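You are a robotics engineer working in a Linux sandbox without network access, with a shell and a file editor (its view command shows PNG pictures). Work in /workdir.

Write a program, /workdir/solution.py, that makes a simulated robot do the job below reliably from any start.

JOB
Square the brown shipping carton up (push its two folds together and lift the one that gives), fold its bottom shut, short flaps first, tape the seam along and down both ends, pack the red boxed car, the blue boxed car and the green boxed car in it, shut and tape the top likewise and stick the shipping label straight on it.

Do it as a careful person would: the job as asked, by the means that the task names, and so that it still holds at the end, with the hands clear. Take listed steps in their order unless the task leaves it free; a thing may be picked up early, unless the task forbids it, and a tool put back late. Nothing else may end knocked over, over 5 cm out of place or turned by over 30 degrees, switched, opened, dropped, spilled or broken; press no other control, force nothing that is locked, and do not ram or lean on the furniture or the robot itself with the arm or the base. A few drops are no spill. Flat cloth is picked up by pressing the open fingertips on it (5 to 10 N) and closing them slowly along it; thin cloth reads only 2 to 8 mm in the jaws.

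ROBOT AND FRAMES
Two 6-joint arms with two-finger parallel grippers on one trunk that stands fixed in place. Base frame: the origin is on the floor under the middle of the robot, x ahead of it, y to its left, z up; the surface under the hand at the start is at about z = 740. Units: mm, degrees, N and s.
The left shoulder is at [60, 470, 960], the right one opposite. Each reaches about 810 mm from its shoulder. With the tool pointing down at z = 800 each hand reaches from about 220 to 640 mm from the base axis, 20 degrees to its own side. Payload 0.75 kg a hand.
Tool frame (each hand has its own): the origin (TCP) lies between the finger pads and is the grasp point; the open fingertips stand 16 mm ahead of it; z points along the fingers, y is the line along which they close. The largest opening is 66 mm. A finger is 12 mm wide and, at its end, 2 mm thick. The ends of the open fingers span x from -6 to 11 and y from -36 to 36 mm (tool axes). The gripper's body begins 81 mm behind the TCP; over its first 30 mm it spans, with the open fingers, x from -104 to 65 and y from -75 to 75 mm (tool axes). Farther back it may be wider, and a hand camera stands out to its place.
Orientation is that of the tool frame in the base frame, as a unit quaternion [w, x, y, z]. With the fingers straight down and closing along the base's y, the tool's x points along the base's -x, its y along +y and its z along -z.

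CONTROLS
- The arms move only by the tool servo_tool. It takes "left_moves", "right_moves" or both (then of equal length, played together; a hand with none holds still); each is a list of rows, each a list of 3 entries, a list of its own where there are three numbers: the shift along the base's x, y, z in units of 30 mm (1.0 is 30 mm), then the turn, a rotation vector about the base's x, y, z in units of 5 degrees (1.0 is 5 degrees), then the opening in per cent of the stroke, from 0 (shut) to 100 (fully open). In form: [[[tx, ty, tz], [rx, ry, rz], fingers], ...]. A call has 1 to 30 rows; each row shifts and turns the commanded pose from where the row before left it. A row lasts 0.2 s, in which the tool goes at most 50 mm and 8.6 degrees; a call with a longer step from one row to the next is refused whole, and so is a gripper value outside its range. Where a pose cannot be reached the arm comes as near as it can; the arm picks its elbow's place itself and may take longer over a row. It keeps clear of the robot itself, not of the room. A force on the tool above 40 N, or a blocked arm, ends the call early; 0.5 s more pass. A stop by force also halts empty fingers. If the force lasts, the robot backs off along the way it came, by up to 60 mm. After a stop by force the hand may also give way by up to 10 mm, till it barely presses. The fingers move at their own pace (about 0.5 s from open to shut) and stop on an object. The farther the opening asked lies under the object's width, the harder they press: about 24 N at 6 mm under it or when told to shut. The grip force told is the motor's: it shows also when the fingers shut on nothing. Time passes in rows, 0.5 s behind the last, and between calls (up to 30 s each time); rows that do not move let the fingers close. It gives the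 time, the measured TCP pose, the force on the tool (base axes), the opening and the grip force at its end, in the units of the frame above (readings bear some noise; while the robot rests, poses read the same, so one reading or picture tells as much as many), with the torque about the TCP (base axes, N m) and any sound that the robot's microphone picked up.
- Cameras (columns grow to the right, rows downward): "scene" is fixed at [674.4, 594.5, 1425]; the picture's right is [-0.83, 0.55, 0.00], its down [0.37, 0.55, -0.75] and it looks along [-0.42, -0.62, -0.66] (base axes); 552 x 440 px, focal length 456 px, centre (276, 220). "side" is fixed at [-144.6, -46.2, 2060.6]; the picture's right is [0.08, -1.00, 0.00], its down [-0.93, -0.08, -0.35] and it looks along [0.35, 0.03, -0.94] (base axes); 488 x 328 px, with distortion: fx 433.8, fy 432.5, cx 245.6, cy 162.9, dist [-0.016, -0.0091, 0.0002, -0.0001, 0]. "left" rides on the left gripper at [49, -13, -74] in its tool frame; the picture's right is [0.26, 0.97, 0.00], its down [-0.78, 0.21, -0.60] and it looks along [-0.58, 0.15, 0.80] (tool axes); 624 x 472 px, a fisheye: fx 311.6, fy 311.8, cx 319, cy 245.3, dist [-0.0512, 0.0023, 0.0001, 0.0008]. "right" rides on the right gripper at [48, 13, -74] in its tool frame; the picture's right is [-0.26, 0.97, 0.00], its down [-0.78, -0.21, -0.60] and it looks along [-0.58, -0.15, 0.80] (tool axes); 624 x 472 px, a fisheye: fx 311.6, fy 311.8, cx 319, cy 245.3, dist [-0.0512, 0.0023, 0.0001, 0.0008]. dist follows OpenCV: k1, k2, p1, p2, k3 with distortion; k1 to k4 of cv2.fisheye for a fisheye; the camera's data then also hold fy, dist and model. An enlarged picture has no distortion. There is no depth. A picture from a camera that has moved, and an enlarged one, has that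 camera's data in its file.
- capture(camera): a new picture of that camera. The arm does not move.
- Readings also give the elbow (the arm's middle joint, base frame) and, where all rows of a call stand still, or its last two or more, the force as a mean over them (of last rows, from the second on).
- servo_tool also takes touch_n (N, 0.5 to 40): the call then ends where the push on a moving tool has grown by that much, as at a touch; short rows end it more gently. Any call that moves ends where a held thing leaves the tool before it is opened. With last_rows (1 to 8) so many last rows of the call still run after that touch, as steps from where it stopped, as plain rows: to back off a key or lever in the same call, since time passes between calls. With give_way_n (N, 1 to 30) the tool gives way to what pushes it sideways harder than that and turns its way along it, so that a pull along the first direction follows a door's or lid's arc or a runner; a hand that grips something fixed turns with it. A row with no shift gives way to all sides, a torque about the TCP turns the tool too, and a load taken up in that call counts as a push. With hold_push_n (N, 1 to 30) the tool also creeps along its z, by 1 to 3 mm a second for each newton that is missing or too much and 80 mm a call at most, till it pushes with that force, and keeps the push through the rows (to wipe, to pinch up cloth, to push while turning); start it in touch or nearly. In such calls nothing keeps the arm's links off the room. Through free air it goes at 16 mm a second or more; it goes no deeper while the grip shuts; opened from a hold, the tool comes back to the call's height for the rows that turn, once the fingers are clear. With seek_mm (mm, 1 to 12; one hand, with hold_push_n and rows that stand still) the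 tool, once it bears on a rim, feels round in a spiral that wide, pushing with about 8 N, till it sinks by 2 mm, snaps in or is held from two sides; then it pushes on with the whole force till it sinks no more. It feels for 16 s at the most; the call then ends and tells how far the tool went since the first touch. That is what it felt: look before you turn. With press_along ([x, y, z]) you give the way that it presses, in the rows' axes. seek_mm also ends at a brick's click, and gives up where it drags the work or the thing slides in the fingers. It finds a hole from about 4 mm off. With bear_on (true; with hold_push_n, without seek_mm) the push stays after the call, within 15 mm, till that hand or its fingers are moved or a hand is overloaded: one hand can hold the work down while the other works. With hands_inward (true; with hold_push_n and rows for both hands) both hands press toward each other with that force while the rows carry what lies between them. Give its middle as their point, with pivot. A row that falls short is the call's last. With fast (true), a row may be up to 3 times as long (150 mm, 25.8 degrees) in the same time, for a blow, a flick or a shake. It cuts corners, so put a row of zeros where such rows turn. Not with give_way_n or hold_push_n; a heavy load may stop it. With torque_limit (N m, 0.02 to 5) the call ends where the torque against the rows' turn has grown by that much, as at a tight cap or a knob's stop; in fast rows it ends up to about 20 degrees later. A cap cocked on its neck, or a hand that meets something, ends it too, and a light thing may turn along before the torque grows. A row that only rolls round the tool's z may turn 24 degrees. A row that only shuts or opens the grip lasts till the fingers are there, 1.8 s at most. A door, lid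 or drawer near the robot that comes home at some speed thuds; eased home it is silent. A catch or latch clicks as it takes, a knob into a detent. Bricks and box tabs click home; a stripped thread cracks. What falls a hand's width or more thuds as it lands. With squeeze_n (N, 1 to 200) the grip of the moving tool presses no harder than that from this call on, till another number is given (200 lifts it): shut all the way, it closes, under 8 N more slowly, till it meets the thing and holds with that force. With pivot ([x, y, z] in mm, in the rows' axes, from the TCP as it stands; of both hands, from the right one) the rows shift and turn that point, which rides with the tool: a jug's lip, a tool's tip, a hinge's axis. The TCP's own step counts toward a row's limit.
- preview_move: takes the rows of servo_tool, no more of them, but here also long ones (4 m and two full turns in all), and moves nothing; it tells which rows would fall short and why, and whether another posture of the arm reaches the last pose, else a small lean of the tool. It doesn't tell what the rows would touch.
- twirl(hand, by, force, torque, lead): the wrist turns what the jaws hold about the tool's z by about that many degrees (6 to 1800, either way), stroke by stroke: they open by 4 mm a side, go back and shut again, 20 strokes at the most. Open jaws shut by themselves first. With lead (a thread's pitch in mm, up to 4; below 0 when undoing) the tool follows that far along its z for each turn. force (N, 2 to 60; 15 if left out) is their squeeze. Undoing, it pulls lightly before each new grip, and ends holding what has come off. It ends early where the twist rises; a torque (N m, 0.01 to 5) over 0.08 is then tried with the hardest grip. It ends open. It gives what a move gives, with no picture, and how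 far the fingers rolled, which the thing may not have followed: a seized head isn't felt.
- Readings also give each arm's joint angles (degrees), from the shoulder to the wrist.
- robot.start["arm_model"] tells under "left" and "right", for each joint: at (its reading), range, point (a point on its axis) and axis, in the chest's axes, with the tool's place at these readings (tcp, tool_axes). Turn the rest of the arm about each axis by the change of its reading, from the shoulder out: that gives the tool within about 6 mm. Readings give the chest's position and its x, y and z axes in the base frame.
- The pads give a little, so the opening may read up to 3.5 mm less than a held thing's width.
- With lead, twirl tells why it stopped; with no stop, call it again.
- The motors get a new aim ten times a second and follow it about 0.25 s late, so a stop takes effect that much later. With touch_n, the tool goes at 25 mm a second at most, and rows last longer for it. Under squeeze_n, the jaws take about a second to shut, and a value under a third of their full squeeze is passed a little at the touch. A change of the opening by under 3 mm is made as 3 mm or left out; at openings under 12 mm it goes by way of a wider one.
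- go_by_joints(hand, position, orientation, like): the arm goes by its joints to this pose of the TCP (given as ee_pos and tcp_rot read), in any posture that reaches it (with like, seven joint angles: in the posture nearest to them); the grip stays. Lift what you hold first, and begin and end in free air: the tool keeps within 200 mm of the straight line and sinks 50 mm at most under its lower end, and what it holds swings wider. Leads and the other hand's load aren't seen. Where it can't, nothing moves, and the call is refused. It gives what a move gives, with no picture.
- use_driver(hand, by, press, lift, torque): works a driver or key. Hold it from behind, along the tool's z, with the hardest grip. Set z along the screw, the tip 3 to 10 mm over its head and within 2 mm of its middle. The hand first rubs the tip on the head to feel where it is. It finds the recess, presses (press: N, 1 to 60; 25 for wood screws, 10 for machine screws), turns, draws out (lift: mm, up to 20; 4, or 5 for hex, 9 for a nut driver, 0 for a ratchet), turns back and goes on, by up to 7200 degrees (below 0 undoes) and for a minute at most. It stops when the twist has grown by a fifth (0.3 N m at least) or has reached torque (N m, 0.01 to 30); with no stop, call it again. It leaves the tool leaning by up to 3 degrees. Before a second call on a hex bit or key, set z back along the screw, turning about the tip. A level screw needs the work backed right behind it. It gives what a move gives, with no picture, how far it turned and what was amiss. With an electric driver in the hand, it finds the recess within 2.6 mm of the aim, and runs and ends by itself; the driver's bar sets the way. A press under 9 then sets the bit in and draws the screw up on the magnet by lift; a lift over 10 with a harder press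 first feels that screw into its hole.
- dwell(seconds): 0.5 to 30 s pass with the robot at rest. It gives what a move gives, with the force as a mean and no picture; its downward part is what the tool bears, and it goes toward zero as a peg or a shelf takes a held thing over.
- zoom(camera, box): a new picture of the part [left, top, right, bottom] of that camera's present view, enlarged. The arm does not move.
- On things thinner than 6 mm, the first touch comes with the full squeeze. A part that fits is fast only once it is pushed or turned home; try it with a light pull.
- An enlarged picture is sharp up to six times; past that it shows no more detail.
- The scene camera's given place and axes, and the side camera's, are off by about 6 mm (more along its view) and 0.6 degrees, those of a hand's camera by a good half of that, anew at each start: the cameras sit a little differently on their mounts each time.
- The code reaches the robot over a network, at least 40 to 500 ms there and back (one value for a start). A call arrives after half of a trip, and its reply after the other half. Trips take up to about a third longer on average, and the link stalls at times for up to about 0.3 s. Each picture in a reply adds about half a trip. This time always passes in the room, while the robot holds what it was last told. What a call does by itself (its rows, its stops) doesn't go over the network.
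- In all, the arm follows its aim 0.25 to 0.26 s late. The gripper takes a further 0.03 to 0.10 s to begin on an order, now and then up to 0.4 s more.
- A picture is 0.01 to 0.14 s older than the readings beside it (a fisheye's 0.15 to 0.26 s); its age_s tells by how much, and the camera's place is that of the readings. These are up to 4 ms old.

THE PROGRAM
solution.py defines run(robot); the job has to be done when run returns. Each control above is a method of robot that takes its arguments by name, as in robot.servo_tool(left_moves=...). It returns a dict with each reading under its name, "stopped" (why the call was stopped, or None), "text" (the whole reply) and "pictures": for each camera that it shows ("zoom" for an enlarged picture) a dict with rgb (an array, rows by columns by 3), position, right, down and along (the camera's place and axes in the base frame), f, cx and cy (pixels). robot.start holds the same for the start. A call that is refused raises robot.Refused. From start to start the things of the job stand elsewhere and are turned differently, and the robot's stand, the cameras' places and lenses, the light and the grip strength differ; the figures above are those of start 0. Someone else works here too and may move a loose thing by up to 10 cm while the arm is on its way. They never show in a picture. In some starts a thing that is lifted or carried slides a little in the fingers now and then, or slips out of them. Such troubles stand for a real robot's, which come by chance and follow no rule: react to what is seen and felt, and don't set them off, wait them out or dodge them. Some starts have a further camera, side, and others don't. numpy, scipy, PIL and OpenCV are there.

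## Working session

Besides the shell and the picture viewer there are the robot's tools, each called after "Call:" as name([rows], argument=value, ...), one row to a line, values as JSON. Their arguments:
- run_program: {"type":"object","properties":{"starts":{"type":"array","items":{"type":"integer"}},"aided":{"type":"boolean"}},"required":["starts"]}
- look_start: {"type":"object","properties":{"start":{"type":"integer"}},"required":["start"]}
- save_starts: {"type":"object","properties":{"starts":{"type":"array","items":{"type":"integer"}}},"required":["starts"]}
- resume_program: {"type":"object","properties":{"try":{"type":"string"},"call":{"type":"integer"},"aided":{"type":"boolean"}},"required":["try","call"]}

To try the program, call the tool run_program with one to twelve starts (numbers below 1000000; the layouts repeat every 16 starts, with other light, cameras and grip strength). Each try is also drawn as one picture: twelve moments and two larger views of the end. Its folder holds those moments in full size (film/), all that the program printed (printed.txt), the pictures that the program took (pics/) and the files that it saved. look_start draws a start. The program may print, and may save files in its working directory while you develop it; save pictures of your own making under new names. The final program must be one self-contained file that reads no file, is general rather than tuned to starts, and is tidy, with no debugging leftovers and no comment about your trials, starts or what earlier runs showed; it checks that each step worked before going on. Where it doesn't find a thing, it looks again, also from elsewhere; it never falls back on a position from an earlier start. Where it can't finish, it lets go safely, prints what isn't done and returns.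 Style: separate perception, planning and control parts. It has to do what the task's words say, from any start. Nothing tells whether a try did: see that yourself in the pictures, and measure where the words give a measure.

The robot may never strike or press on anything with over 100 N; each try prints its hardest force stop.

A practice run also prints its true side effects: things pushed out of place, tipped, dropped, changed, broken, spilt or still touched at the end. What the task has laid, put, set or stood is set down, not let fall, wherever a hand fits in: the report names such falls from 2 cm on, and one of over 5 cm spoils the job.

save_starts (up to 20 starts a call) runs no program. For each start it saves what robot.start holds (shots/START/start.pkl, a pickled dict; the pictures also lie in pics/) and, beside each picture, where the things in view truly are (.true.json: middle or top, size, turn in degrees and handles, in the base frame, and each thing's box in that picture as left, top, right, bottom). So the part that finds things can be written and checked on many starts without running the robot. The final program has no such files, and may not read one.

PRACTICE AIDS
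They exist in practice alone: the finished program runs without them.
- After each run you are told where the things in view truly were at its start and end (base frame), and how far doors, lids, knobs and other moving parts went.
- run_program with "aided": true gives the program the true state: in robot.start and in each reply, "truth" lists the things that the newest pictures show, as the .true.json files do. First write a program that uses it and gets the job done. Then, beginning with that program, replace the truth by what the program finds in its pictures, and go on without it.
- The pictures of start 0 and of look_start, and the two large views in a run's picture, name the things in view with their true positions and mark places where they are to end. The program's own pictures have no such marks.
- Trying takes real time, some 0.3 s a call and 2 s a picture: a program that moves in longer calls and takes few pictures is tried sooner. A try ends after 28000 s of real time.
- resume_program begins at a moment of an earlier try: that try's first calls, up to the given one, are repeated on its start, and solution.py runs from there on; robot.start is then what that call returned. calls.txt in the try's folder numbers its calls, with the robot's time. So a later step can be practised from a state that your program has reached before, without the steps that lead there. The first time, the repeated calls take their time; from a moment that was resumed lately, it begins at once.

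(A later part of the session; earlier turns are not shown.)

```bash
cd /workdir; cat src/p_job.py
```

```text
# ---------------------------------------------------------------- the job

BOTH_HANDS = {"left": 50, "right": 50}
LONG_FLAP_HANDS = {"right": 0, "left": 50}
FOLDING_STATIONS = stations((405, 380, 355, 430), (10, -25, 40, -60), (-102, -90, -114), RIM_ON_FLAPS)
PACKING_STATIONS = (stations((405, 430, 380), (10, 40, -20), (-115, -125), RIM_ON_BOTTOM)
                    + stations((370, 340, 400), (10, 40, -20), (10, 0), RIM_ON_BOTTOM))
TAPING_STATIONS = stations((360, 345, 375, 330, 390), (-35, -55, -15, 5), (-24, -30, -18), RIM_ON_FLAPS)


class Job:
    def __init__(self, robot):
        self.rig = Rig(robot)
        self.watch = Watch(self.rig)
        self.grips = {}
        self.held = None
        self.gun_home = self.gun_stand = None

    def stages(self):
        return [("finding the things", self.watch.survey),
                ("making room", self.make_room),
                ("squaring the carton up", self.square_up),
                ("folding the bottom's short flaps", self.fold_short_flaps),
                ("folding the bottom's long flaps", self.fold_long_flaps),
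                ("taping the bottom", self.tape_bottom),
                ("turning the carton over", self.turn_over),
                *[(f"packing the {name}", partial(self.pack, name)) for name in CARS],
                ("folding the top's short flaps", self.fold_short_flaps),
                ("folding the top's long flaps", self.fold_long_flaps),
                ("taping the top", self.tape_top),
                ("sticking the label on", self.stick_label)]

    # ------------------------------------------------------------ what the stages share

    def attempt(self, act, tries=3):
        """Act, and after trouble get clear and act again."""
        for left in reversed(range(tries)):
            try:
                return act()
            except Trouble:
                if not left:
                    raise
                self.get_clear()

    def achieve(self, act, done, failure):
        """Work on the carton and look at it, till it is as wanted."""
        for _ in range(3):
            try:
                act()
            except Trouble as trouble:
                failure = str(trouble)
                self.get_clear()
            self.watch.see_carton()
            if done(self.watch.carton):
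                return
        raise Trouble(failure)

    def get_clear(self):
        """Open the empty hands, note what has been lost, and draw back."""
        for side, arm in self.rig.arms.items():
            if len(arm.burden) and arm.opening < arm.grip + 2:
                arm.hold()
            if not len(arm.burden) and arm.grip < 20:
                self.rig.grip(side, 30)
        self.rig.back_off(*SIDES)

    def carton_room(self, carton, *rims):
        return self.rig.clearance([carton_box(carton._replace(rim=rim)) for rim in rims], ("carton",))

    def best_drag(self, start, goal, sides=SIDES):
        return choose([option for option in DRAGS if option[0][0] in sides], lambda way: self.rig.ease(
            dragging_steps(start, goal, *way), {way[0]: 60}, ("carton", "table")))

    def at_carton(self, plan, grips, nose=TIP_MIDDLE):
        """Bring the hands to the start of the steps that plan gives, and see that the carton is still there."""
        rig, watch = self.rig, self.watch
        for side in grips:
            if not len(rig.arms[side].burden):
                rig.arms[side].nose = nose
        for _ in range(3):
            steps = plan(watch.carton)
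            rig.begin(steps, grips)
            if watch.carton_stayed([rig.look(side) for side in grips]):
                return steps
            before = watch.carton
            watch.see_carton()
            if within(watch.carton.rim, before.rim, 8, 3):
                break
        steps = plan(watch.carton)
        rig.begin(steps, grips)
        return steps

    def best_grip(self, name, place, grips, opening):
        side = THINGS[name].side
        return choose(grips, lambda grip: self.rig.ease(taking_steps(side, place, grip), {side: opening}, (name, "table")))

    def reach_for(self, name, grips, opening):
        """Put the fingers round a thing, by the best of the grips."""
        rig, watch, side = self.rig, self.watch, THINGS[name].side
        rig.arms[side].hold()
        before = None
        for _ in range(4):
            place = watch.places[name]
            grip, _ = self.best_grip(name, place, grips, opening)
            if grip is None:
                raise Trouble(f"the {name} is out of reach")
            rig.begin(taking_steps(side, place, grip), {side: opening}, (name, "table"))
            if watch.stayed(name) or before and within(place, before, 5, 3):
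                steps = taking_steps(side, watch.places[name], grip)
                rig.perform(steps[:1])
                rig.settle(side, within=1)
                rig.perform(steps[1:2], lag=12)
                rig.settle(side)
                self.grips[name] = grip
                return
            before = place
            watch.find(name)
        raise Trouble(f"the {name} does not stay put")

    def lift(self, name):
        self.watch.forget(name)
        self.rig.perform(taking_steps(THINGS[name].side, self.watch.places[name], self.grips[name])[2:])

    def set_down(self, name, place, opening):
        rig, side = self.rig, THINGS[name].side
        arm, steps = rig.arms[side], setting_steps(side, place, self.grips[name])
        rig.begin(steps, {side: arm.grip}, ("table",), pace=0.7)
        arm.nose = TIP_MIDDLE
        rig.perform([steps[1]._replace(pushes={side: -3 * EZ})])
        arm.hold()
        rig.move(grips={side: opening}, pushes={side: np.zeros(3)}, rest=2)
        self.watch.note(name, place)
        rig.perform(steps[:1])

    # ------------------------------------------------------------ squaring

    def make_room(self):
        """Lay the gun aside if it is where the carton will be worked on."""
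        rig, watch = self.rig, self.watch
        for name in CARS:
            watch.find(name)
        watch.find("feeder")
        work = Carton(TAPING_STATIONS[0][0], RIM_ON_FLAPS, np.zeros(4))

        def rate(stand):
            yield 2 * rig.clearance(gun_boxes(stand).values(), ("gun", "carton")) - 10
            yield 2 * rig.clearance(gun_boxes(stand).values(), ("gun", "robot", "feeder")) - 10
            yield min(np.linalg.norm(stand.at(x, 0, 0)[:2] - work.rim.p[:2]) for x in (-157, 0, 150)) - 170
            room = Room("right", rig.right.errors, hand_balls("right", 45),
                        {**rig.room("right", ("gun", "table")).boxes, "work": carton_box(work)})
            yield room.best_posture(track(taking_steps("right", stand, GUN_GRIPS[0][0]), "right"), rig.right.posture)[1]

        self.gun_home = watch.find("gun")
        stands = [(stand, cost + 10) for stand, cost in stations(
            range(260, 500, 35), range(-440, -290, 35), range(-170, 11, 20), 0, self.gun_home)
            if stand.at(GUN_BALLS[:, :3])[:, 1].min() > -480]
        self.gun_stand = choose(stands + [(self.gun_home, 0)], rate)[0] or self.gun_home
        if self.gun_stand is not self.gun_home:
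            self.attempt(self.take_gun)
            self.set_down("gun", self.gun_stand, 45)

    def square_up(self):
        watch = self.watch
        for _ in range(3):
            try:
                self.place_flat_carton()
                self.open_flat_carton()
                watch.see_carton()
                if abs(watch.skew) < 8:
                    return
            except Trouble:
                self.get_clear()
            if not watch.find_flat():
                break
        raise Trouble("it does not stand square")

    def best_standing(self, flat):
        """Where the carton is best stood up after it has been opened here."""
        def rate(rim):
            yield self.carton_room(Carton(rim, RIM_ON_FLAPS, np.zeros(4)), rim)
            yield from self.rig.ease(squaring_steps(flat, rim), BOTH_HANDS, ("carton", "table"))
            yield from self.rig.ease(short_flap_steps(rim)[0], BOTH_HANDS)

        return choose(FOLDING_STATIONS, rate)

    def place_flat_carton(self):
        """Drag the flat carton to where both hands fit beside its folds, unless they do where it lies."""
        rig, watch = self.rig, self.watch

        def rate(middle):
            flat = middle @ FLAT_TO_MIDDLE.inv()
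            if middle is not here:
                yield 5 + rig.clearance([flat_box(frame @ FLAT_TO_MIDDLE.inv()) for frame in between(here, middle, 5)[1:]],
                                        ("carton",))
            yield from rig.ease(squaring_steps(flat, flat)[:9], BOTH_HANDS, ("carton", "table"))
            yield 6 + self.best_standing(flat)[1]
            if middle is not here:
                yield self.best_drag(here, middle)[1]

        for _ in range(3):
            here = watch.flat @ FLAT_TO_MIDDLE
            places = stations(range(320, 470, 30), range(-110, 101, 30), range(-115, -74, 10), here.p[2] - TABLE, here)
            goal, _ = choose([(place, 6 + cost / 2) for place, cost in places] + [(here, 0)], rate, 14)
            if goal in (None, here):
                return
            way, _ = self.best_drag(here, goal)
            steps, side = dragging_steps(here, goal, *way), way[0]
            rig.arms[side].hold()
            rig.begin(steps, {side: 60}, ("carton", "table"))
            if watch.flat_stayed([side]):
                rig.perform(steps, lag=45)
                watch.note_flat(goal @ FLAT_TO_MIDDLE.inv())
            if not watch.find_flat():
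                raise Trouble("the flat carton is lost")

    def open_flat_carton(self):
        rig, watch = self.rig, self.watch
        flat = watch.flat
        for arm in rig.arms.values():
            arm.nose = CAMERA_EDGE
        station, _ = self.best_standing(flat)
        if station is None:
            raise Trouble("there is no room for it")
        rig.begin(squaring_steps(flat, station), BOTH_HANDS, ("carton", "table"))
        if not watch.flat_stayed(SIDES):
            raise Trouble("the flat carton has moved")
        rig.perform([Step(beside_folds(flat, 6, 25, 25))])
        rig.settle(*SIDES, within=1)
        rig.perform([Step(beside_folds(flat, 6, 2.5, 2.5), None, 30),
                     Step(beside_folds(flat, 6, 2.5, 2.5), {side: -6 * EZ for side in SIDES})])
        left, right = (flat.local(rig.arms[side].tip)[2] for side in SIDES)
        if max(left, right) > 9:
            raise Trouble("a hand came down on it")
        rig.perform([Step(beside_folds(flat, 6, left, right + 4), SLACK)])
        rig.settle(*SIDES, within=0.6)
        rig.perform(opening_steps(flat, left, right + 4), lag=22)
        watch.expect(Carton(station, RIM_ON_FLAPS, np.zeros(4)))
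        rig.perform(standing_steps(flat, station))

    # ------------------------------------------------------------ folding

    def best_pinch(self, carton, goal):
        return choose(FLAP_PINCHES, lambda pinch: self.rig.ease(sliding_steps(carton, goal, *pinch), {"right": 45}))

    def station_carton(self, places, rate_work):
        """Slide the carton to the place where the next work is easiest, unless it stands well already."""
        rig, watch = self.rig, self.watch
        watch.carton = facing(watch.carton, heading(-60))

        def rate(rim):
            carton = watch.carton
            if rim is not carton.rim:
                yield 8 + self.carton_room(carton, *between(carton.rim, rim, 5)[1:])
            yield from rate_work(rim)
            if rim is not carton.rim:
                yield self.best_pinch(carton, rim)[1]

        def best_place():
            lowered = [(Pose(vec(*rim.p[:2], watch.carton.rim.p[2]), rim.R), cost + 9) for rim, cost in places]
            return choose(lowered + [(watch.carton.rim, 0)], rate)[0]

        def slide(goal):
            steps = self.at_carton(
                lambda carton: sliding_steps(carton, goal, *self.best_pinch(carton, goal)[0]), {"right": 45})
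            rig.perform(steps[1:2])
            if rig.grip("right", 0) < 0.5:
                raise Trouble("the flap is not between the fingers")
            watch.expect(watch.carton._replace(rim=goal))
            rig.perform(steps[2:-1])
            rig.settle("right", within=2)
            rig.grip("right", 40)
            rig.perform(steps[-1:])

        for _ in range(3):
            place = best_place()
            if place is None:
                raise Trouble("there is no room for it")
            if place is watch.carton.rim:
                return
            rig.park("left")
            self.achieve(partial(slide, place), lambda carton: within(carton.rim, place, 40, 15), "it does not slide")

    def fold_short_flaps(self):
        rig, watch = self.rig, self.watch

        def fold():
            steps = self.at_carton(lambda carton: short_flap_steps(carton.rim, min(0, *carton.flaps[::2]))[0], BOTH_HANDS)
            rig.perform(steps[:-1])
            rig.perform(steps[-1:], lag=14)
            rig.dwell(10)
            rig.perform(short_flap_steps(watch.carton.rim)[1])
            watch.expect(with_flaps(watch.carton, False, 80))

        self.station_carton(FOLDING_STATIONS, lambda rim: rig.ease(short_flap_steps(rim)[0], BOTH_HANDS))
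        self.achieve(fold, lambda carton: min(carton.flaps[::2]) > 75, "a short flap stays up")

    def fold_long_flaps(self):
        rig, watch = self.rig, self.watch

        def rate(rim):
            with_gun = np.concatenate([hand_balls("right", 22), placed(HANGING_GUN, GUN_BALLS)])
            stroke = track(gun_steps(rim, HANGING_GUN, WHOLE_STROKE), "right")
            yield rig.best_posture("right", stroke, ("carton", "gun"), with_gun)[1]
            yield from rig.ease(sum(long_flap_steps(rim, -20)[:2], []), LONG_FLAP_HANDS)
            room = Room("right", rig.right.errors, hand_balls("right", 45),
                        {"carton": carton_box(watch.carton._replace(rim=rim, flaps=np.full(4, 50)))})
            yield room.best_posture(track(taking_steps("right", watch.places["gun"], GUN_GRIPS[0][0]), "right"), rig.right.posture)[1]

        def fold():
            rig.perform(self.at_carton(
                lambda carton: sum(long_flap_steps(carton.rim, min(0, *carton.flaps[1::2]))[:2], []), LONG_FLAP_HANDS)[:7])
            rim = watch.carton.rim
            for _ in range(9):
                rig.dwell(6)
                if (rig.right.lag() - rig.left.lag()) @ rim.y < -3:
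                    break
            _, shut, away = long_flap_steps(rim)
            rig.perform(shut, lag=20)
            rig.dwell(8)
            rig.perform(away)
            watch.expect(with_flaps(watch.carton, True, 53))

        self.station_carton(TAPING_STATIONS, rate)
        self.achieve(fold, lambda carton: min(carton.flaps[1::2]) > 35, "a long flap stays up")

    # ------------------------------------------------------------ taping

    def tape_bottom(self):
        self.tape()
        self.set_down("gun", self.gun_stand, 45)

    def tape_top(self):
        self.tape()
        self.place_shut_carton()
        self.set_down("gun", self.best_home(self.watch.carton)[0] or self.gun_home, 45)

    def best_home(self, carton):
        """The place, within a hand's breadth of where the gun lay at first, at which it is easiest to set down."""
        rig, home = self.rig, self.gun_home
        room = Room("right", rig.right.errors, hand_balls("right", 45),
                    {**rig.room("right", ("table",)).boxes, "carton": carton_box(carton)})
        places = [(home.shifted(shift * heading(way)).turned(EZ, swing), shift / 4 + abs(swing) / 3)
                  for shift, way in [(0, 0)] + list(product((15, 28), range(0, 360, 60))) for swing in (0, -12, 12)]
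        return choose(places, lambda place: [
            room.best_posture(track(setting_steps("right", place, self.grips["gun"]), "right"), rig.right.posture)[1],
            2 * room.block_gaps(placed(place, GUN_BALLS)).min()])

    def tape(self):
        def lay():
            if not len(self.rig.right.burden):
                self.attempt(self.take_gun)
            self.run_tape()

        self.achieve(lay, lambda carton: min(carton.flaps[1::2]) > 80, "the tape does not hold")

    def hold_gun(self, held):
        self.held = held
        self.rig.right.hold(placed(held, GUN_BALLS), (0.25, held.at(10, 10, 25)), held.at(ROLLER))

    def take_gun(self):
        self.reach_for("gun", GUN_GRIPS, 45)
        if not 17 < self.rig.grip("right", 0) < 27:
            raise Trouble("the gun's handle is not between the fingers")
        self.hold_gun(HANGING_GUN)
        self.lift("gun")

    def run_tape(self):
        """Lay one strip: up the near end, along the seam and down the far end, the left hand holding the flaps."""
        rig, watch = self.rig, self.watch
        self.at_carton(lambda carton: one_hand("left", [over_both_flaps(carton.rim, h) for h in (65, 3)]), {"left": 54})
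        rim = watch.carton.rim
        rig.perform(one_hand("left", [over_both_flaps(rim, 3)], -19 * EZ, 30))
        watch.expect(with_flaps(watch.carton, True, 90))

        def roll(strokes, left=None):
            rig.perform(gun_steps(rim, self.held, strokes, left))

        rig.begin(gun_steps(rim, self.held, WHOLE_STROKE), {"right": 0}, pace=0.7)
        held = watch.in_hand("right", GUN, self.held, PINCH, (3, 0, 4, 0, 6, 2), [rig.look(side) for side in SIDES])
        self.hold_gun(held or self.held)
        roll(BEFORE_WALL[:1])
        rig.settle("right")
        roll(BEFORE_WALL[1:])
        roll(UP_WALL[:-1], 2 * rim.x - 22 * EZ)
        roll(UP_WALL[-1:], -19 * EZ)
        swung = np.degrees((rim.local(rig.right.tip)[0] - ON_WALL) / np.linalg.norm((ROLLER - PINCH)[:2]))
        self.hold_gun(self.held @ Pose(PINCH, rot_z(-swung)) @ Pose(-PINCH))
        roll(ONTO_TOP)

        rig.perform(one_hand("left", [rig.left.aim.advanced(-60)], np.zeros(3), 120))
        rig.begin(one_hand("left", [behind_the_gun(rim, 60).shifted(50 * rim.y), behind_the_gun(rim, 3)]), {"left": 0})
        roll(ALONG_TOP)
        rig.perform(one_hand("left", [behind_the_gun(rim, 30)], speed=100))
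        rig.settle("left")
        rig.perform(one_hand("left", [behind_the_gun(rim, 3)], -16 * EZ, 30))
        roll(TO_THE_EDGE, -19 * EZ)
        roll(DOWN_WALL, -2 * rim.x - 22 * EZ)
        roll(TEAR_OFF, -19 * EZ)
        rig.perform(one_hand("left", [rig.left.aim.advanced(-60)], np.zeros(3), 120))
        rig.begin(one_hand("right", [(self.gun_stand @ GUN_GRIP).shifted(0, 0, 190)]), {"right": 0}, pace=0.7)

    # ------------------------------------------------------------ turning over

    def turn_over(self):
        rig, watch = self.rig, self.watch
        rim = watch.carton.rim
        body = set_on_table(Pose(rim.p, rim.R @ rot_y(180)))
        watch.expect(open_carton(body))
        watch.former = None

        def rate(way):
            (lying, *first), (upright, *second) = turning_over(body, *way)
            yield 8 + self.carton_room(watch.carton, lying @ BODY_TO_RIM, upright @ BODY_TO_RIM)
            yield from rig.ease(quarter_turn(body, lying, *first), BOTH_HANDS)
            yield from rig.ease(quarter_turn(lying, upright, *second), BOTH_HANDS)

        def roll(goal, *press):
            steps = self.at_carton(lambda carton: quarter_turn(carton.rim @ BODY_TO_RIM.inv(), goal, *press), BOTH_HANDS)
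            watch.expect(open_carton(goal))
            rig.perform(steps)

        def spread():
            rig.perform(self.at_carton(lambda carton: spreading_steps(carton.rim), BOTH_HANDS, BACK_EDGE))
            watch.expect(with_flaps(watch.carton, True, -20))

        way, _ = choose([((station, sense), cost) for sense in (1, -1)
                         for station, cost in stations((385, 365, 405), (-15, -45, 15), (-8, -20, 6), 0)], rate)
        if way is None:
            raise Trouble("there is no room for it")
        for goal, *press in turning_over(body, *way):
            self.achieve(partial(roll, goal, *press), lambda carton: carton.rim.z @ goal.z > 0.9, "it does not roll")
        watch.carton = facing(watch.carton, heading(-60))
        self.achieve(spread, lambda carton: max(carton.flaps[1::2]) < -8, "its flaps do not spread")
        rig.park("right")

    # ------------------------------------------------------------ packing

    def pack(self, name):
        self.attempt(partial(self.pack_car, name), 5)

    def take_car(self, name, grips):
        """Pick a car up; returns its frame in the tool's, and its size as it lies."""
        rig, arm = self.rig, self.rig.left
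        self.reach_for(name, grips, STROKE)
        width = rig.grip("left", 34)
        if not 38 < width < 55:
            raise Trouble(f"the {name} is not between the fingers")
        size = CAR if width > 46 else CAR[[0, 2, 1]]
        held = self.grips[name].level.inv() @ Pose((0, 0, (size[2] - CAR[2]) / 2))
        arm.hold(Box(held, size).balls(), (0.06, held.p))
        self.lift(name)
        return held, size

    def shift_car(self, name):
        """Move a car to where the hand can take it as it must for packing."""
        rig, here = self.rig, self.watch.places[name]

        def rate(place):
            yield rig.clearance([Box(place, CAR)], ()) - 12
            yield from rig.ease(setting_steps("left", place, self.grips[name]), {"left": STROKE}, ("table",))
            yield self.best_grip(name, place, PACKING_GRIPS, STROKE)[1]

        self.take_car(name, SHIFTING_GRIPS)
        places = stations(range(300, 580, 45), range(190, 430, 45), yaw_of(here.x) + np.arange(-90, 91, 30),
                          CAR[2] / 2, here)
        self.set_down(name, choose([(place, cost / 3) for place, cost in places], rate)[0] or here, STROKE)

    def pack_car(self, name):
        rig, watch, number = self.rig, self.watch, list(CARS).index(name)

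        def rate(rim):
            for later in range(number, 3):
                yield from rig.ease(packing_steps(watch.carton._replace(rim=rim), CAR, later, PACKING_GRIPS[0][0].level.inv()),
                                    {"left": STROKE}, ("carton", "table"))

        self.station_carton(PACKING_STATIONS, rate)
        rig.park("right")
        if self.best_grip(name, watch.find(name), PACKING_GRIPS, STROKE)[1] < 3:
            self.shift_car(name)
        held, size = self.take_car(name, PACKING_GRIPS)
        try:
            self.stow_car(name, number, held, size)
        except Trouble:
            self.get_clear()
            if len(rig.left.burden):
                self.set_down(name, watch.places[name], STROKE)
            raise

    def stow_car(self, name, number, held, size):
        rig, watch, arm = self.rig, self.watch, self.rig.left
        inward = held @ Pose(R=rot_z(0 if held.x[0] > 0 else 180))

        def check_hold():
            seen = watch.in_hand("left", car_shape(CARS[name], size), inward, inward.local(vec(0, 0, 6)),
                                 (4, 0, 3, 0, 12, 0), [rig.look("left")])
            if seen is None or not within(seen, inward, 12, 8):
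                raise Trouble(f"the {name} slips in the fingers")

        check_hold()
        steps = self.at_carton(lambda carton: packing_steps(carton, size, number, inward), {"left": arm.grip})
        rig.perform(steps[1:2])
        rig.settle("left")
        check_hold()
        rig.perform(steps[2:], lag=20)
        arm.hold()
        rig.grip("left", STROKE if number < 2 else arm.opening + 7)
        rig.perform(one_hand("left", [arm.aim.advanced(-25), steps[0].hands["left"]], speed=90))

    # ------------------------------------------------------------ the label

    def best_labelling(self, rim):
        def rate(camera):
            yield from self.rig.ease(laying_steps(label_seat(rim, -31), label_hand(0, 0, camera).inv()), {"right": 14})
            yield self.best_grip("feeder", self.watch.places["feeder"], label_grips(0, camera), 22)[1]

        return choose([(1, 0), (-1, 0)], rate)

    def place_shut_carton(self):
        """Drag the carton to where it is easy to label and clear of the gun's place."""
        rig, watch = self.rig, self.watch
        here = watch.carton.rim

        def rate(rim):
            if rim is not here:
                yield 8 + self.carton_room(watch.carton, *between(here, rim, 4)[1:])
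            yield self.best_labelling(rim)[1]
            yield self.best_home(watch.carton._replace(rim=rim))[1]
            if rim is not here:
                yield self.best_drag(here, rim, ["left"])[1]

        def plan(carton):
            way, _ = self.best_drag(carton.rim, goal, ["left"])
            if way is None:
                raise Trouble("it is out of reach")
            return dragging_steps(carton.rim.advanced(2), goal.advanced(2), *way)

        def drag():
            steps = self.at_carton(plan, {"left": 60})
            watch.expect(watch.carton._replace(rim=goal))
            rig.perform(steps, lag=45)

        places = stations((380, 340, 420), (60, 100, 20, 140), (-70, -55, -85), RIM_ON_BOTTOM)
        goal, _ = choose([(rim, cost + 9) for rim, cost in places] + [(here, 0)], rate)
        if goal not in (None, here):
            self.achieve(drag, lambda carton: within(carton.rim, goal, 35, 15), "it does not slide")

    def stick_label(self):
        rig, watch = self.rig, self.watch

        way, _ = self.best_labelling(watch.carton.rim)
        if way is None:
            raise Trouble("it is out of reach")
        across, slant, camera = -31, 0, way
        watch.find("feeder")
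        self.attempt(partial(self.reach_for, "feeder", label_grips(slant, camera), 22))
        rig.grip("right", 0)
        rig.perform([taking_steps("right", watch.places["feeder"], self.grips["feeder"])[2]._replace(speed=40)])
        held = label_hand(0, slant, camera).inv()
        rig.right.hold(placed(held, LABEL_BALLS))

        rig.begin(laying_steps(label_seat(watch.carton.rim, across), held), {"right": 0}, pace=0.6)
        rim = watch.carton.rim
        seat = label_seat(rim, across)
        views = watch.look_from("left", seat.at(0, 0, 40), 230, 65)
        hanging = held @ Pose(LABEL_PINCH, turn(EX, -LABEL_DROOP)) @ Pose(-LABEL_PINCH)
        seen = watch.in_hand("right", LABEL, hanging, LABEL_PINCH, (3, 3, 0, 6, 0, 3), views)
        laying = laying_steps(seat, held)
        rig.perform(laying[1:])

        def press(along):
            rig.perform(one_hand("left", [on_label(rim, seat, along, 20), on_label(rim, seat, along, 0)], speed=50)
                        + one_hand("left", [on_label(rim, seat, along, 0)], -8 * EZ))

        def lift_left(along):
            rig.perform(one_hand("left", [on_label(rim, seat, along, 20)], np.zeros(3)))

        rig.right.hold()
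        rig.begin(one_hand("left", [on_label(rim, seat, 39, 50), on_label(rim, seat, -49, 0)]), {"left": 40})
        press(39)
        rig.grip("right", 14)
        away = laying[-1].hands["right"].shifted(-43 * seat.y)
        rig.perform(one_hand("right", [away], speed=25) + one_hand("right", [away.shifted(0, 0, 50)]))
        rig.park("right")
        lift_left(39)
        for along in (3, -28, -49):
            press(along)
            lift_left(along)
        rig.perform(one_hand("left", [on_label(rim, seat, -49, 60)]))
        views = watch.look_from("left", seat.p, 240, 70)
        fit = fit_on_table(views, LABEL, seat)
        rig.park("left")


def run(robot):
    job = Job(robot)
    stages = job.stages()
    for number, (name, stage) in enumerate(stages):
        try:
            stage()
        except (Trouble, robot.Refused) as trouble:
            print(f"Gave up {name}: {trouble}. Not done: " + "; ".join(name for name, _ in stages[number:]))
            return
    print("The carton is packed, taped and labelled.")
```

```bash
cd /workdir; cat src/a_geom.py src/b_cam.py src/c_perc.py
```

```text
from collections import namedtuple
from functools import partial
from itertools import product

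import numpy as np
import cv2
from scipy.spatial.transform import Rotation
from scipy.optimize import least_squares, minimize
from scipy.spatial.distance import cdist
from scipy import ndimage

# ---------------------------------------------------------------- geometry

EX, EY, EZ = np.eye(3)


def vec(*values):
    return np.array(values, float)


def unit(v):
    v = np.asarray(v, float)
    return v / np.linalg.norm(v)


def turn(axis, degrees):
    return Rotation.from_rotvec(unit(axis) * np.radians(degrees)).as_matrix()


def from_rotvec(degrees):
    return Rotation.from_rotvec(np.radians(degrees)).as_matrix()


def to_rotvec(R):
    return np.degrees(Rotation.from_matrix(R).as_rotvec())


def from_quat(q):
    return Rotation.from_quat([q[1], q[2], q[3], q[0]]).as_matrix()


def to_quat(R):
    x, y, z, w = Rotation.from_matrix(R).as_quat()
    return [float(w), float(x), float(y), float(z)]


def wrap(degrees, period=360.0):
    return (degrees + period / 2) % period - period / 2


def heading(degrees):
    a = np.radians(degrees)
    return vec(np.cos(a), np.sin(a), 0.0)


def yaw_of(v):
    return float(np.degrees(np.arctan2(v[1], v[0])))


def axes_zy(z, y):
    """Tool axes with the fingers along z, closing as nearly as possible along y."""
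    z = unit(z)
    x = unit(np.cross(y, z))
    return np.column_stack([x, np.cross(z, x), z])


def axes_zx(z, x):
    """Tool axes with the fingers along z and the camera side as nearly as possible along x."""
    return axes_zy(z, np.cross(z, x))


class Pose:
    """A rigid frame: origin p (mm) and axes R."""

    def __init__(self, p=(0, 0, 0), R=None):
        self.p = np.array(p, float)
        self.R = np.eye(3) if R is None else np.array(R, float)

    def __matmul__(self, other):
        return Pose(self.p + self.R @ other.p, self.R @ other.R)

    def inv(self):
        return Pose(-self.R.T @ self.p, self.R.T)

    def at(self, *local):
        """Base coordinates of a point, or of an array of points, given in this frame."""
        local = np.asarray(local[0] if len(local) == 1 else local, float)
        return local @ self.R.T + self.p

    def local(self, points):
        return (np.asarray(points, float) - self.p) @ self.R

    def shifted(self, *by):
        return Pose(self.p + np.asarray(by[0] if len(by) == 1 else by, float), self.R)

    def advanced(self, mm):
        return self.shifted(self.z * mm)

    def turned(self, axis, degrees, about=None):
        about = self.p if about is None else np.asarray(about, float)
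        R = turn(axis, degrees)
        return Pose(about + R @ (self.p - about), R @ self.R)

    def toward(self, other, share):
        return Pose(self.p + share * (other.p - self.p),
                    from_rotvec(share * to_rotvec(other.R @ self.R.T)) @ self.R)

    def gap(self, other):
        """Distance (mm) and angle (degrees) to another pose."""
        return (float(np.linalg.norm(other.p - self.p)),
                float(np.linalg.norm(to_rotvec(other.R @ self.R.T))))

    x = property(lambda self: self.R[:, 0])
    y = property(lambda self: self.R[:, 1])
    z = property(lambda self: self.R[:, 2])


# ---------------------------------------------------------------- arm kinematics

SIDES = ("left", "right")
SIDE = {"left": -1.0, "right": 1.0}
UPPER_ARM, UPPER_BEND, FOREARM, HAND = 305.9, 11.31, 300.0, 199.7
WRIST_BENT = 9.0
JOINT_LOW = vec(-175, -104, 2, -175, -105, -175)
JOINT_HIGH = vec(175, 70, 178, 175, 126, 175)


def shoulder(side):
    return vec(60, -470 * SIDE[side], 960)


def rot_y(degrees):
    c, s = np.cos(np.radians(degrees)), np.sin(np.radians(degrees))
    return np.array([[c, 0, s], [0, 1, 0], [-s, 0, c]])


def rot_z(degrees):
    c, s = np.cos(np.radians(degrees)), np.sin(np.radians(degrees))
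    return np.array([[c, -s, 0], [s, c, 0], [0, 0, 1]])


def arm_chain(side, q):
    """Elbow, wrist and tool pose for six joint angles."""
    s = SIDE[side]
    base = rot_z(s * q[0])
    elbow = shoulder(side) + base @ rot_y(q[1] + UPPER_BEND)[:, 2] * UPPER_ARM
    fore = base @ rot_y(q[1] + q[2])
    wrist = elbow + fore[:, 2] * FOREARM
    R = fore @ rot_z(s * q[3]) @ rot_y(q[4]) @ rot_z(s * q[5])
    return elbow, wrist, Pose(wrist + R[:, 2] * HAND, R)


def arm_solutions(side, pose):
    """Both wrist postures that give a tool pose, joint limits aside; none beyond the reach."""
    s = SIDE[side]
    w = pose.p - pose.z * HAND - shoulder(side)
    reach = np.linalg.norm(w)
    cos_bend = (reach ** 2 - UPPER_ARM ** 2 - FOREARM ** 2) / (2 * UPPER_ARM * FOREARM)
    if abs(cos_bend) >= 1:
        return []
    bend = np.arccos(cos_bend)
    lean = np.arctan2(np.hypot(w[0], w[1]), w[2]) - np.arctan2(
        FOREARM * np.sin(bend), UPPER_ARM + FOREARM * np.cos(bend))
    q0, q1, q2 = yaw_of(w), np.degrees(lean) - UPPER_BEND, np.degrees(bend) + UPPER_BEND
    M = (rot_z(q0) @ rot_y(q1 + q2)).T @ pose.R
    q4 = np.degrees(np.arccos(np.clip(M[2, 2], -1, 1)))
    q3 = np.degrees(np.arctan2(M[1, 2], M[0, 2]))
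    q5 = np.degrees(np.arctan2(M[2, 1], -M[2, 0]))
    return [vec(s * q0, q1, q2, s * q3, q4, s * q5),
            vec(s * q0, q1, q2, wrap(s * q3 + 180), -q4, wrap(s * q5 + 180))]


def joint_axes(side, q):
    """Each joint's axis and a point on it; also the tool's pose."""
    elbow, wrist, tool = arm_chain(side, q)
    s, root = SIDE[side], shoulder(side)
    base = rot_z(s * q[0])
    fore = base @ rot_y(q[1] + q[2])
    axes = np.array([s * EZ, base[:, 1], base[:, 1], s * fore[:, 2], fore @ rot_z(s * q[3])[:, 1], s * tool.z])
    return axes, np.array([root, root, elbow, wrist, wrist, wrist]), tool


def levers(side, q, point):
    """Torque on each joint (N m) for each newton along x, y and z at a point of the tool."""
    axes, pivots, tool = joint_axes(side, q)
    return np.cross(axes, tool.at(point) - pivots) / 1000


def own_weight(side, q):
    """What the arm's weight puts on each joint (N m)."""
    axes, pivots, tool = joint_axes(side, q)
    root, elbow, wrist = pivots[1:4]
    masses = [(0.8, root + 0.7 * (elbow - root), 1), (0.75, elbow + 0.6 * (wrist - elbow), 2),
              (0.75, tool.at(-8, 0, -115), 5)]
    return sum(np.cross(axes, centre - pivots)[:, 2] * -9.81 * kg * (np.arange(6) <= last)
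               for kg, centre, last in masses) / 1000


def joint_margin(q):
    return float(min((q - JOINT_LOW).min(), (JOINT_HIGH - q).min()))


def nearest_joints(side, pose, joints):
    solutions = arm_solutions(side, pose)
    if not solutions:
        return None
    return min(solutions, key=lambda q: np.abs(wrap(q - joints)).sum())


def nudge(values):
    """A small rigid motion from three shifts (mm) and three turns (degrees)."""
    return Pose(values[:3], from_rotvec(values[3:6]))


class ArmErrors:
    """How an arm truly differs from its readings: joint zeros, camera mount and foot."""

    SPREAD = vec(1.5, .5, .5, 2, 3, 2.5, 3, 3, 3, .35, .35, .35, 3, 3, 2, .25, .25)

    def __init__(self, side, values=None):
        self.side = side
        self.values = np.zeros(len(self.SPREAD)) if values is None else np.array(values)
        self.zeros = self.values[:6]
        self.mount = nudge(self.values[6:12])
        foot = Pose(shoulder(side))
        self.foot = foot @ nudge(np.append(self.values[12:], 0.0)) @ foot.inv()

    def tool(self, joints):
        """The true tool pose at these joint readings."""
        return self.foot @ arm_chain(self.side, joints + self.zeros)[2]

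    def camera(self, view):
        """The true pose of the hand's camera when it took a picture."""
        return self.tool(view.joints) @ view.mount @ self.mount

    def solutions(self, pose):
        """The joint readings at which the tool truly has this pose."""
        return [wrap(q - self.zeros) for q in arm_solutions(self.side, self.foot.inv() @ pose)]

    def joints(self, pose, near):
        solutions = self.solutions(pose)
        return min(solutions, key=lambda q: np.abs(wrap(q - near)).sum()) if solutions else None


# ---------------------------------------------------------------- camera model

class View:
    """A picture with the model of the camera that took it."""

    def __init__(self, picture):
        self.rgb = np.ascontiguousarray(picture["rgb"])
        R = np.column_stack([picture["right"], picture["down"], picture["along"]])
        self.pose = Pose(picture["position"], Rotation.from_matrix(R).as_matrix())
        self.f = vec(picture["f"], picture.get("fy", picture["f"]))
        self.c = vec(picture["cx"], picture["cy"])
        self.fisheye = picture.get("model") == "fisheye"
        self.dist = np.array(picture.get("dist", np.zeros(5)), float)
        self.size = vec(self.rgb.shape[1], self.rgb.shape[0])
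        self.hidden = self.table_tint = self.tint = self.light = None
        self.ballots = {}

    def _fisheye_radius(self, angle):
        k, a2 = self.dist, angle * angle
        return angle * (1 + a2 * (k[0] + a2 * (k[1] + a2 * (k[2] + a2 * k[3]))))

    def _radial_gain(self, r2):
        return 1 + r2 * (self.dist[0] + r2 * self.dist[1])

    def pixels(self, points, pose=None):
        """Where points of the base frame show, as array indices (column, row)."""
        q = (pose or self.pose).local(points)
        if self.fisheye:
            r = np.maximum(np.hypot(q[..., 0], q[..., 1]), 1e-9)
            xy = q[..., :2] * (self._fisheye_radius(np.arctan2(r, q[..., 2])) / r)[..., None]
        else:
            xy = q[..., :2] / np.maximum(q[..., 2:], 1e-3)
            xy = xy * self._radial_gain(np.minimum((xy ** 2).sum(-1, keepdims=True), 2.0))
        return xy * self.f + self.c - 0.5

    def rays(self, pixels, pose=None):
        """Unit directions, in the base frame, along which pixels look."""
        xy = (np.asarray(pixels, float) + 0.5 - self.c) / self.f
        if self.fisheye:
            r = np.maximum(np.linalg.norm(xy, axis=-1, keepdims=True), 1e-9)
            angle = r.copy()
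            for _ in range(8):
                angle = angle + r - self._fisheye_radius(angle)
            d = np.concatenate([xy / r * np.sin(angle), np.cos(angle)], -1)
        else:
            ideal = xy
            for _ in range(5):
                ideal = xy / self._radial_gain((ideal ** 2).sum(-1, keepdims=True))
            d = np.concatenate([ideal, np.ones_like(xy[..., :1])], -1)
            d /= np.linalg.norm(d, axis=-1, keepdims=True)
        return d @ (pose or self.pose).R.T

    def hide(self, balls):
        """Note which pixels lie behind these balls (x, y, z, radius), or outside a fisheye's circle."""
        step = 4
        grid = np.stack(np.meshgrid(*[np.arange(step / 2, n, step) - 0.5 for n in self.size]), -1)
        rays, offsets = self.rays(grid), balls[:, :3] - self.pose.p
        distance = np.linalg.norm(offsets, axis=1)
        apart = distance > 1.5 * balls[:, 3]
        edge = np.sqrt(np.maximum(distance ** 2 - (1.15 * balls[:, 3] + 1.5) ** 2, 0))
        hidden = (rays @ offsets[apart].T > edge[apart]).any(-1)
        if self.fisheye:
            hidden |= np.linalg.norm(grid - self.c, axis=-1) > 0.5 * self.size[0]
        self.hidden = cv2.resize(hidden.astype(np.float32), self.rgb.shape[1::-1]) > 0.25

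    def inside(self, pixels, margin=2):
        return np.all((pixels >= margin) & (pixels <= self.size - 1 - margin), axis=-1)


def hand_camera(side):
    """A hand camera's nominal pose in its tool's frame."""
    s = SIDE[side]
    R = np.column_stack([(-0.26 * s, 0.97, 0), (-0.78, -0.21 * s, -0.6), (-0.58, -0.15 * s, 0.8)])
    return Pose((48.5, 13 * s, -74), Rotation.from_matrix(R).as_matrix())


# ---------------------------------------------------------------- perception: colours and edges

TABLE = 740.0
LONG, SHORT, TALL = 200.0, 145.0, 106.0
LONG_FLAP, SHORT_FLAP = 73.0, 70.0
USUAL_TABLE = vec(-0.02, -0.11)
# Each stuff's tint against the table's: its direction, the strengths at which it begins and is sure, its scatter.
STUFFS = {"card": (-42, 0.09, 0.19, 0.55), "tape": (-52, 0.33, 0.45, 0.35), "red": (3, 0.17, 0.4, 0.45),
          "blue": (124, 0.25, 0.45, 0.35), "green": (-153, 0.22, 0.42, 0.3), "paper": (90, 0.025, 0.075, 0.6),
          "dark": (105, 0.03, 0.1, 0.7)}
PRINTED = ("red", "blue", "green", "paper")


def sample(image, pixels):
    """Bilinear look-up of an array of pixels."""
    grid = np.asarray(pixels, np.float32)
    flat = grid if grid.ndim == 3 else grid.reshape(1, -1, 2)
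    out = cv2.remap(image, flat[..., 0], flat[..., 1], cv2.INTER_LINEAR, borderMode=cv2.BORDER_REPLICATE)
    return out.reshape(grid.shape[:-1] + image.shape[2:])


def tint_of(rgb):
    """Red and blue against green, as logarithms."""
    return np.log((rgb[..., ::2] + 8) / (rgb[..., 1:2] + 8))


def table_tint(view):
    """The tint in which a camera shows the bare table."""
    rgb, seen = plan_view(view, cv2.blur(view.rgb.astype(np.float32), (3, 3)), Pose((0, 0, TABLE)),
                          np.arange(260, 640, 5.0), np.arange(-520, 520, 5.0))
    light = rgb[seen].max(1)
    tints = tint_of(rgb[seen])[(light > 0.6 * np.percentile(light, 90)) & (light < 253)]
    likely = np.exp(-((tints - USUAL_TABLE) ** 2).sum(1) / (2 * 0.12 ** 2))
    near = cdist(tints[::len(tints) // 300 + 1], tints) < 0.03
    return np.median(tints[near[(near @ likely).argmax()]], axis=0)


def colours(view):
    """Each pixel's brightness against the table's, and its tint less the table's."""
    if view.tint is None:
        rgb = cv2.GaussianBlur(view.rgb.astype(np.float32), (0, 0), 0.7)
        view.tint = (tint_of(rgb) - view.table_tint).astype(np.float32)
        light = rgb.max(-1)
        bare = light[(np.linalg.norm(view.tint, axis=-1) < 0.05) & (light > 70)]
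        view.light = light / np.float32(np.median(bare) if len(bare) > 2000 else 200)
    return view.light, view.tint


def ramp(values, low, high):
    return np.clip((values - low) / (high - low), 0, 1)


def ballot(view, stuff):
    """For each pixel from 1 (it shows this stuff) to -1 (it doesn't); 0 where that can't be told."""
    if stuff not in view.ballots:
        light, tint = colours(view)
        direction, faint, full, spread = STUFFS[stuff]
        along = tint @ heading(direction)[:2].astype(np.float32)
        across = np.abs(tint @ heading(direction + 90)[:2].astype(np.float32))
        share = ramp(along, faint, full) * ramp(spread * along + 0.03 - across, -0.04, 0.04)
        if stuff == "paper":
            share *= ramp(light, 0.6, 0.8)
        if stuff == "dark":
            share *= ramp(light, 0.85, 0.65)
        if stuff in PRINTED:
            share = np.maximum(share, ndimage.binary_erosion(ndimage.binary_fill_holes(share > 0.5), iterations=2))
        view.ballots[stuff] = ((2 * share - 1) * ramp(light, 0.06, 0.16) * ~view.hidden).astype(np.float32)
    return view.ballots[stuff]


def plan_view(view, image, frame, xs, ys):
    """An image resampled onto the x-y plane of a frame (rows along x), and where the camera sees it."""
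    X, Y = np.meshgrid(xs, ys, indexing="ij")
    points = frame.at(np.stack([X, Y, 0 * X], -1))
    pixels = view.pixels(points)
    seen = view.inside(pixels) & (view.pose.local(points)[..., 2] > 0) & (sample(np.float32(view.hidden), pixels) == 0)
    return sample(image, pixels), seen


def edge_normals(view, pose, points, tangents, outward):
    """Pixels of edge points and the outward normals of the edges in the picture."""
    pixels = view.pixels(points, pose)
    along = view.pixels(points + tangents, pose) - pixels
    normals = np.stack([along[:, 1], -along[:, 0]], -1)
    normals /= np.maximum(np.linalg.norm(normals, axis=1, keepdims=True), 1e-9)
    sign = ((view.pixels(points + outward, pose) - pixels) * normals).sum(1)
    return pixels, normals * np.where(sign < 0, -1, 1)[:, None]


def find_card_edges(view, pixels, normals, reach):
    """Where card ends against a light ground, searched along the normals."""
    light, tint = colours(view)
    warmth = tint[..., 0] - tint[..., 1]
    steps = np.arange(-reach - 4, reach + 4.01, 0.5)
    probes = pixels[:, None] + normals[:, None] * steps[None, :, None]
    warm, bright = sample(warmth, probes), sample(light, probes)
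    fall = (warm[:, 4:-12] - warm[:, 12:-4]) * (bright[:, 16:] > 0.7 * bright[:, :-16])
    rows, best = np.arange(len(pixels)), fall.argmax(1)
    window = warm[rows[:, None], best[:, None] + np.arange(17)]
    level = (window[:, :8].max(1) + window[:, -1]) / 2
    above = window - level[:, None]
    crossing = (above[:, :-1] >= 0) & (above[:, 1:] < 0)
    k = np.where(crossing, np.abs(np.arange(16) - 7.5), 99).argmin(1)
    share = above[rows, k] / np.maximum(above[rows, k] - above[rows, k + 1], 1e-6)
    found = pixels + normals * (steps[best + k] + 0.5 * share)[:, None]
    good = (crossing.any(1) & (fall[rows, best] > 0.13) & (best > 0) & (best < fall.shape[1] - 1)
            & (window[:, :8].max(1) > 0.18) & view.inside(found, 6))
    return found, good


# ---------------------------------------------------------------- perception: the flat carton

def flat_outline():
    """Upper and lower rim points, tangents and normals of the flat carton, in its own frame."""
    left, right, lift = -LONG / 2, LONG / 2 + SHORT, 5.0
    long_v, short_v = TALL / 2 + LONG_FLAP + 0.4, TALL / 2 + SHORT_FLAP + 0.2
    edges = [((left - 0.4, -48), (left - 0.4, 48), (-1, 0)), ((right + 0.3, -48), (right + 0.3, 48), (1, 0))]
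    for s in (-1, 1):
        edges += [((left + 3.1, 58 * s), (left + 3.1, 118 * s), (-1, 0)),
                  ((right - 3.3, 58 * s), (right - 3.3, 118 * s), (1, 0)),
                  ((left + 8, long_v * s), (right - 7, long_v * s), (0, s))]
    rims, tangents, normals = [], [], []
    for a, b, normal in edges:
        a, b = vec(*a), vec(*b)
        for u, v in np.linspace(a, b, int(np.linalg.norm(b - a) / 6) + 1):
            on_end = normal[0] == 0
            upper_v = np.sign(v) * short_v if on_end and u < left + SHORT else v
            lower_v = np.sign(v) * short_v if on_end and u > LONG / 2 else v
            rims.append([(u, upper_v, 9.5 + 3.3 * min(1, (u - left) / SHORT)),
                         (u, lower_v, 0.3 + lift * max(0, (u - LONG / 2) / SHORT))])
            tangents.append(np.append(unit(b - a), 0))
            normals.append((*normal, 0))
    return np.array(rims), np.array(tangents), np.array(normals, float)


FLAT_OUTLINE = flat_outline()


def moved_camera(pose, values):
    return Pose(pose.p + values[:3], from_rotvec(values[3:]) @ pose.R)


def sight_flat_carton(view, frame, doubt):
    """The camera's pose in the flat carton's frame, with a weight matrix; None if the outline won't fit."""
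    rims, tangents, outward = FLAT_OUTLINE
    camera = frame.inv() @ view.pose
    values = np.zeros(6)
    for reach in [r for r in (45, 25, 12) if r <= 2 * doubt] + [6, 4, 4]:
        pose, scale = moved_camera(camera, values), max(0.5, reach / 6.5)
        pixels, normals = edge_normals(view, pose, rims[:, 0], tangents, outward)
        lower = view.pixels(rims[:, 1], pose)
        outer = ((lower - pixels) * normals).sum(1) > 0
        found, good = find_card_edges(view, np.where(outer[:, None], lower, pixels), normals, reach)
        if good.sum() < 50:
            return None
        points = np.where(outer[:, None], rims[:, 1], rims[:, 0])[good]

        def misfit(x):
            across = ((view.pixels(points, moved_camera(camera, x)) - found[good]) * normals[good]).sum(1)
            return np.append(across, x / vec(30, 30, 30, 10, 10, 10) * scale)

        fit = least_squares(misfit, values, loss="cauchy", f_scale=scale, max_nfev=25)
        values = fit.x
    close = np.abs(fit.fun[:-6]) < 1.0
    sides = {tuple(n) for n in outward[good][close] if (outward[good][close] == n).all(1).sum() >= 8}
    if close.sum() < 60 or close.mean() < 0.7 or len(sides) < 3:
        return None
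    weight = np.linalg.cholesky(fit.jac[:-6].T @ fit.jac[:-6] + 1e-6 * np.eye(6)).T / 3
    return moved_camera(camera, values), weight


def sighting_misfit(sighting, frame, camera):
    seen, weight = sighting
    camera = frame.inv() @ camera
    return weight @ np.append(camera.p - seen.p, to_rotvec(camera.R @ seen.R.T))


def place_flat_carton(sightings, frame):
    """The flat carton's frame that best suits pairs of a sighting and the camera's pose."""
    def misfit(x):
        return np.concatenate([sighting_misfit(sighting, slid(frame, x), camera) for sighting, camera in sightings])

    return slid(frame, least_squares(misfit, np.zeros(3), loss="soft_l1", f_scale=2.0).x)


def calibrate_arms(shots, frame, errors):
    """Both arms' errors and the carton's frame that explain the sightings; also each one's misfit.

    A shot is (side, joint readings, camera in the tool's frame, sighting)."""
    spread = np.tile(ArmErrors.SPREAD, 2)

    def unpack(x):
        values = (x[3:] * spread).reshape(2, -1)
        return (frame @ nudge(vec(x[0], x[1], 0, 0, 0, x[2])),
                {side: ArmErrors(side, v) for side, v in zip(SIDES, values)})

    def misfit(x):
        carton, arms = unpack(x)
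        return np.concatenate([x[3:], x[:3] / 100] + [
            sighting_misfit(sighting, carton, arms[side].tool(joints) @ mount @ arms[side].mount)
            for side, joints, mount, sighting in shots])

    start = np.concatenate([np.zeros(3)] + [errors[side].values / ArmErrors.SPREAD for side in SIDES])
    fit = least_squares(misfit, start, max_nfev=6)
    fit = least_squares(misfit, fit.x, loss="soft_l1", f_scale=2.0, max_nfev=8)
    return (*unpack(fit.x), np.linalg.norm(fit.fun[len(start):].reshape(-1, 6), axis=1))
```

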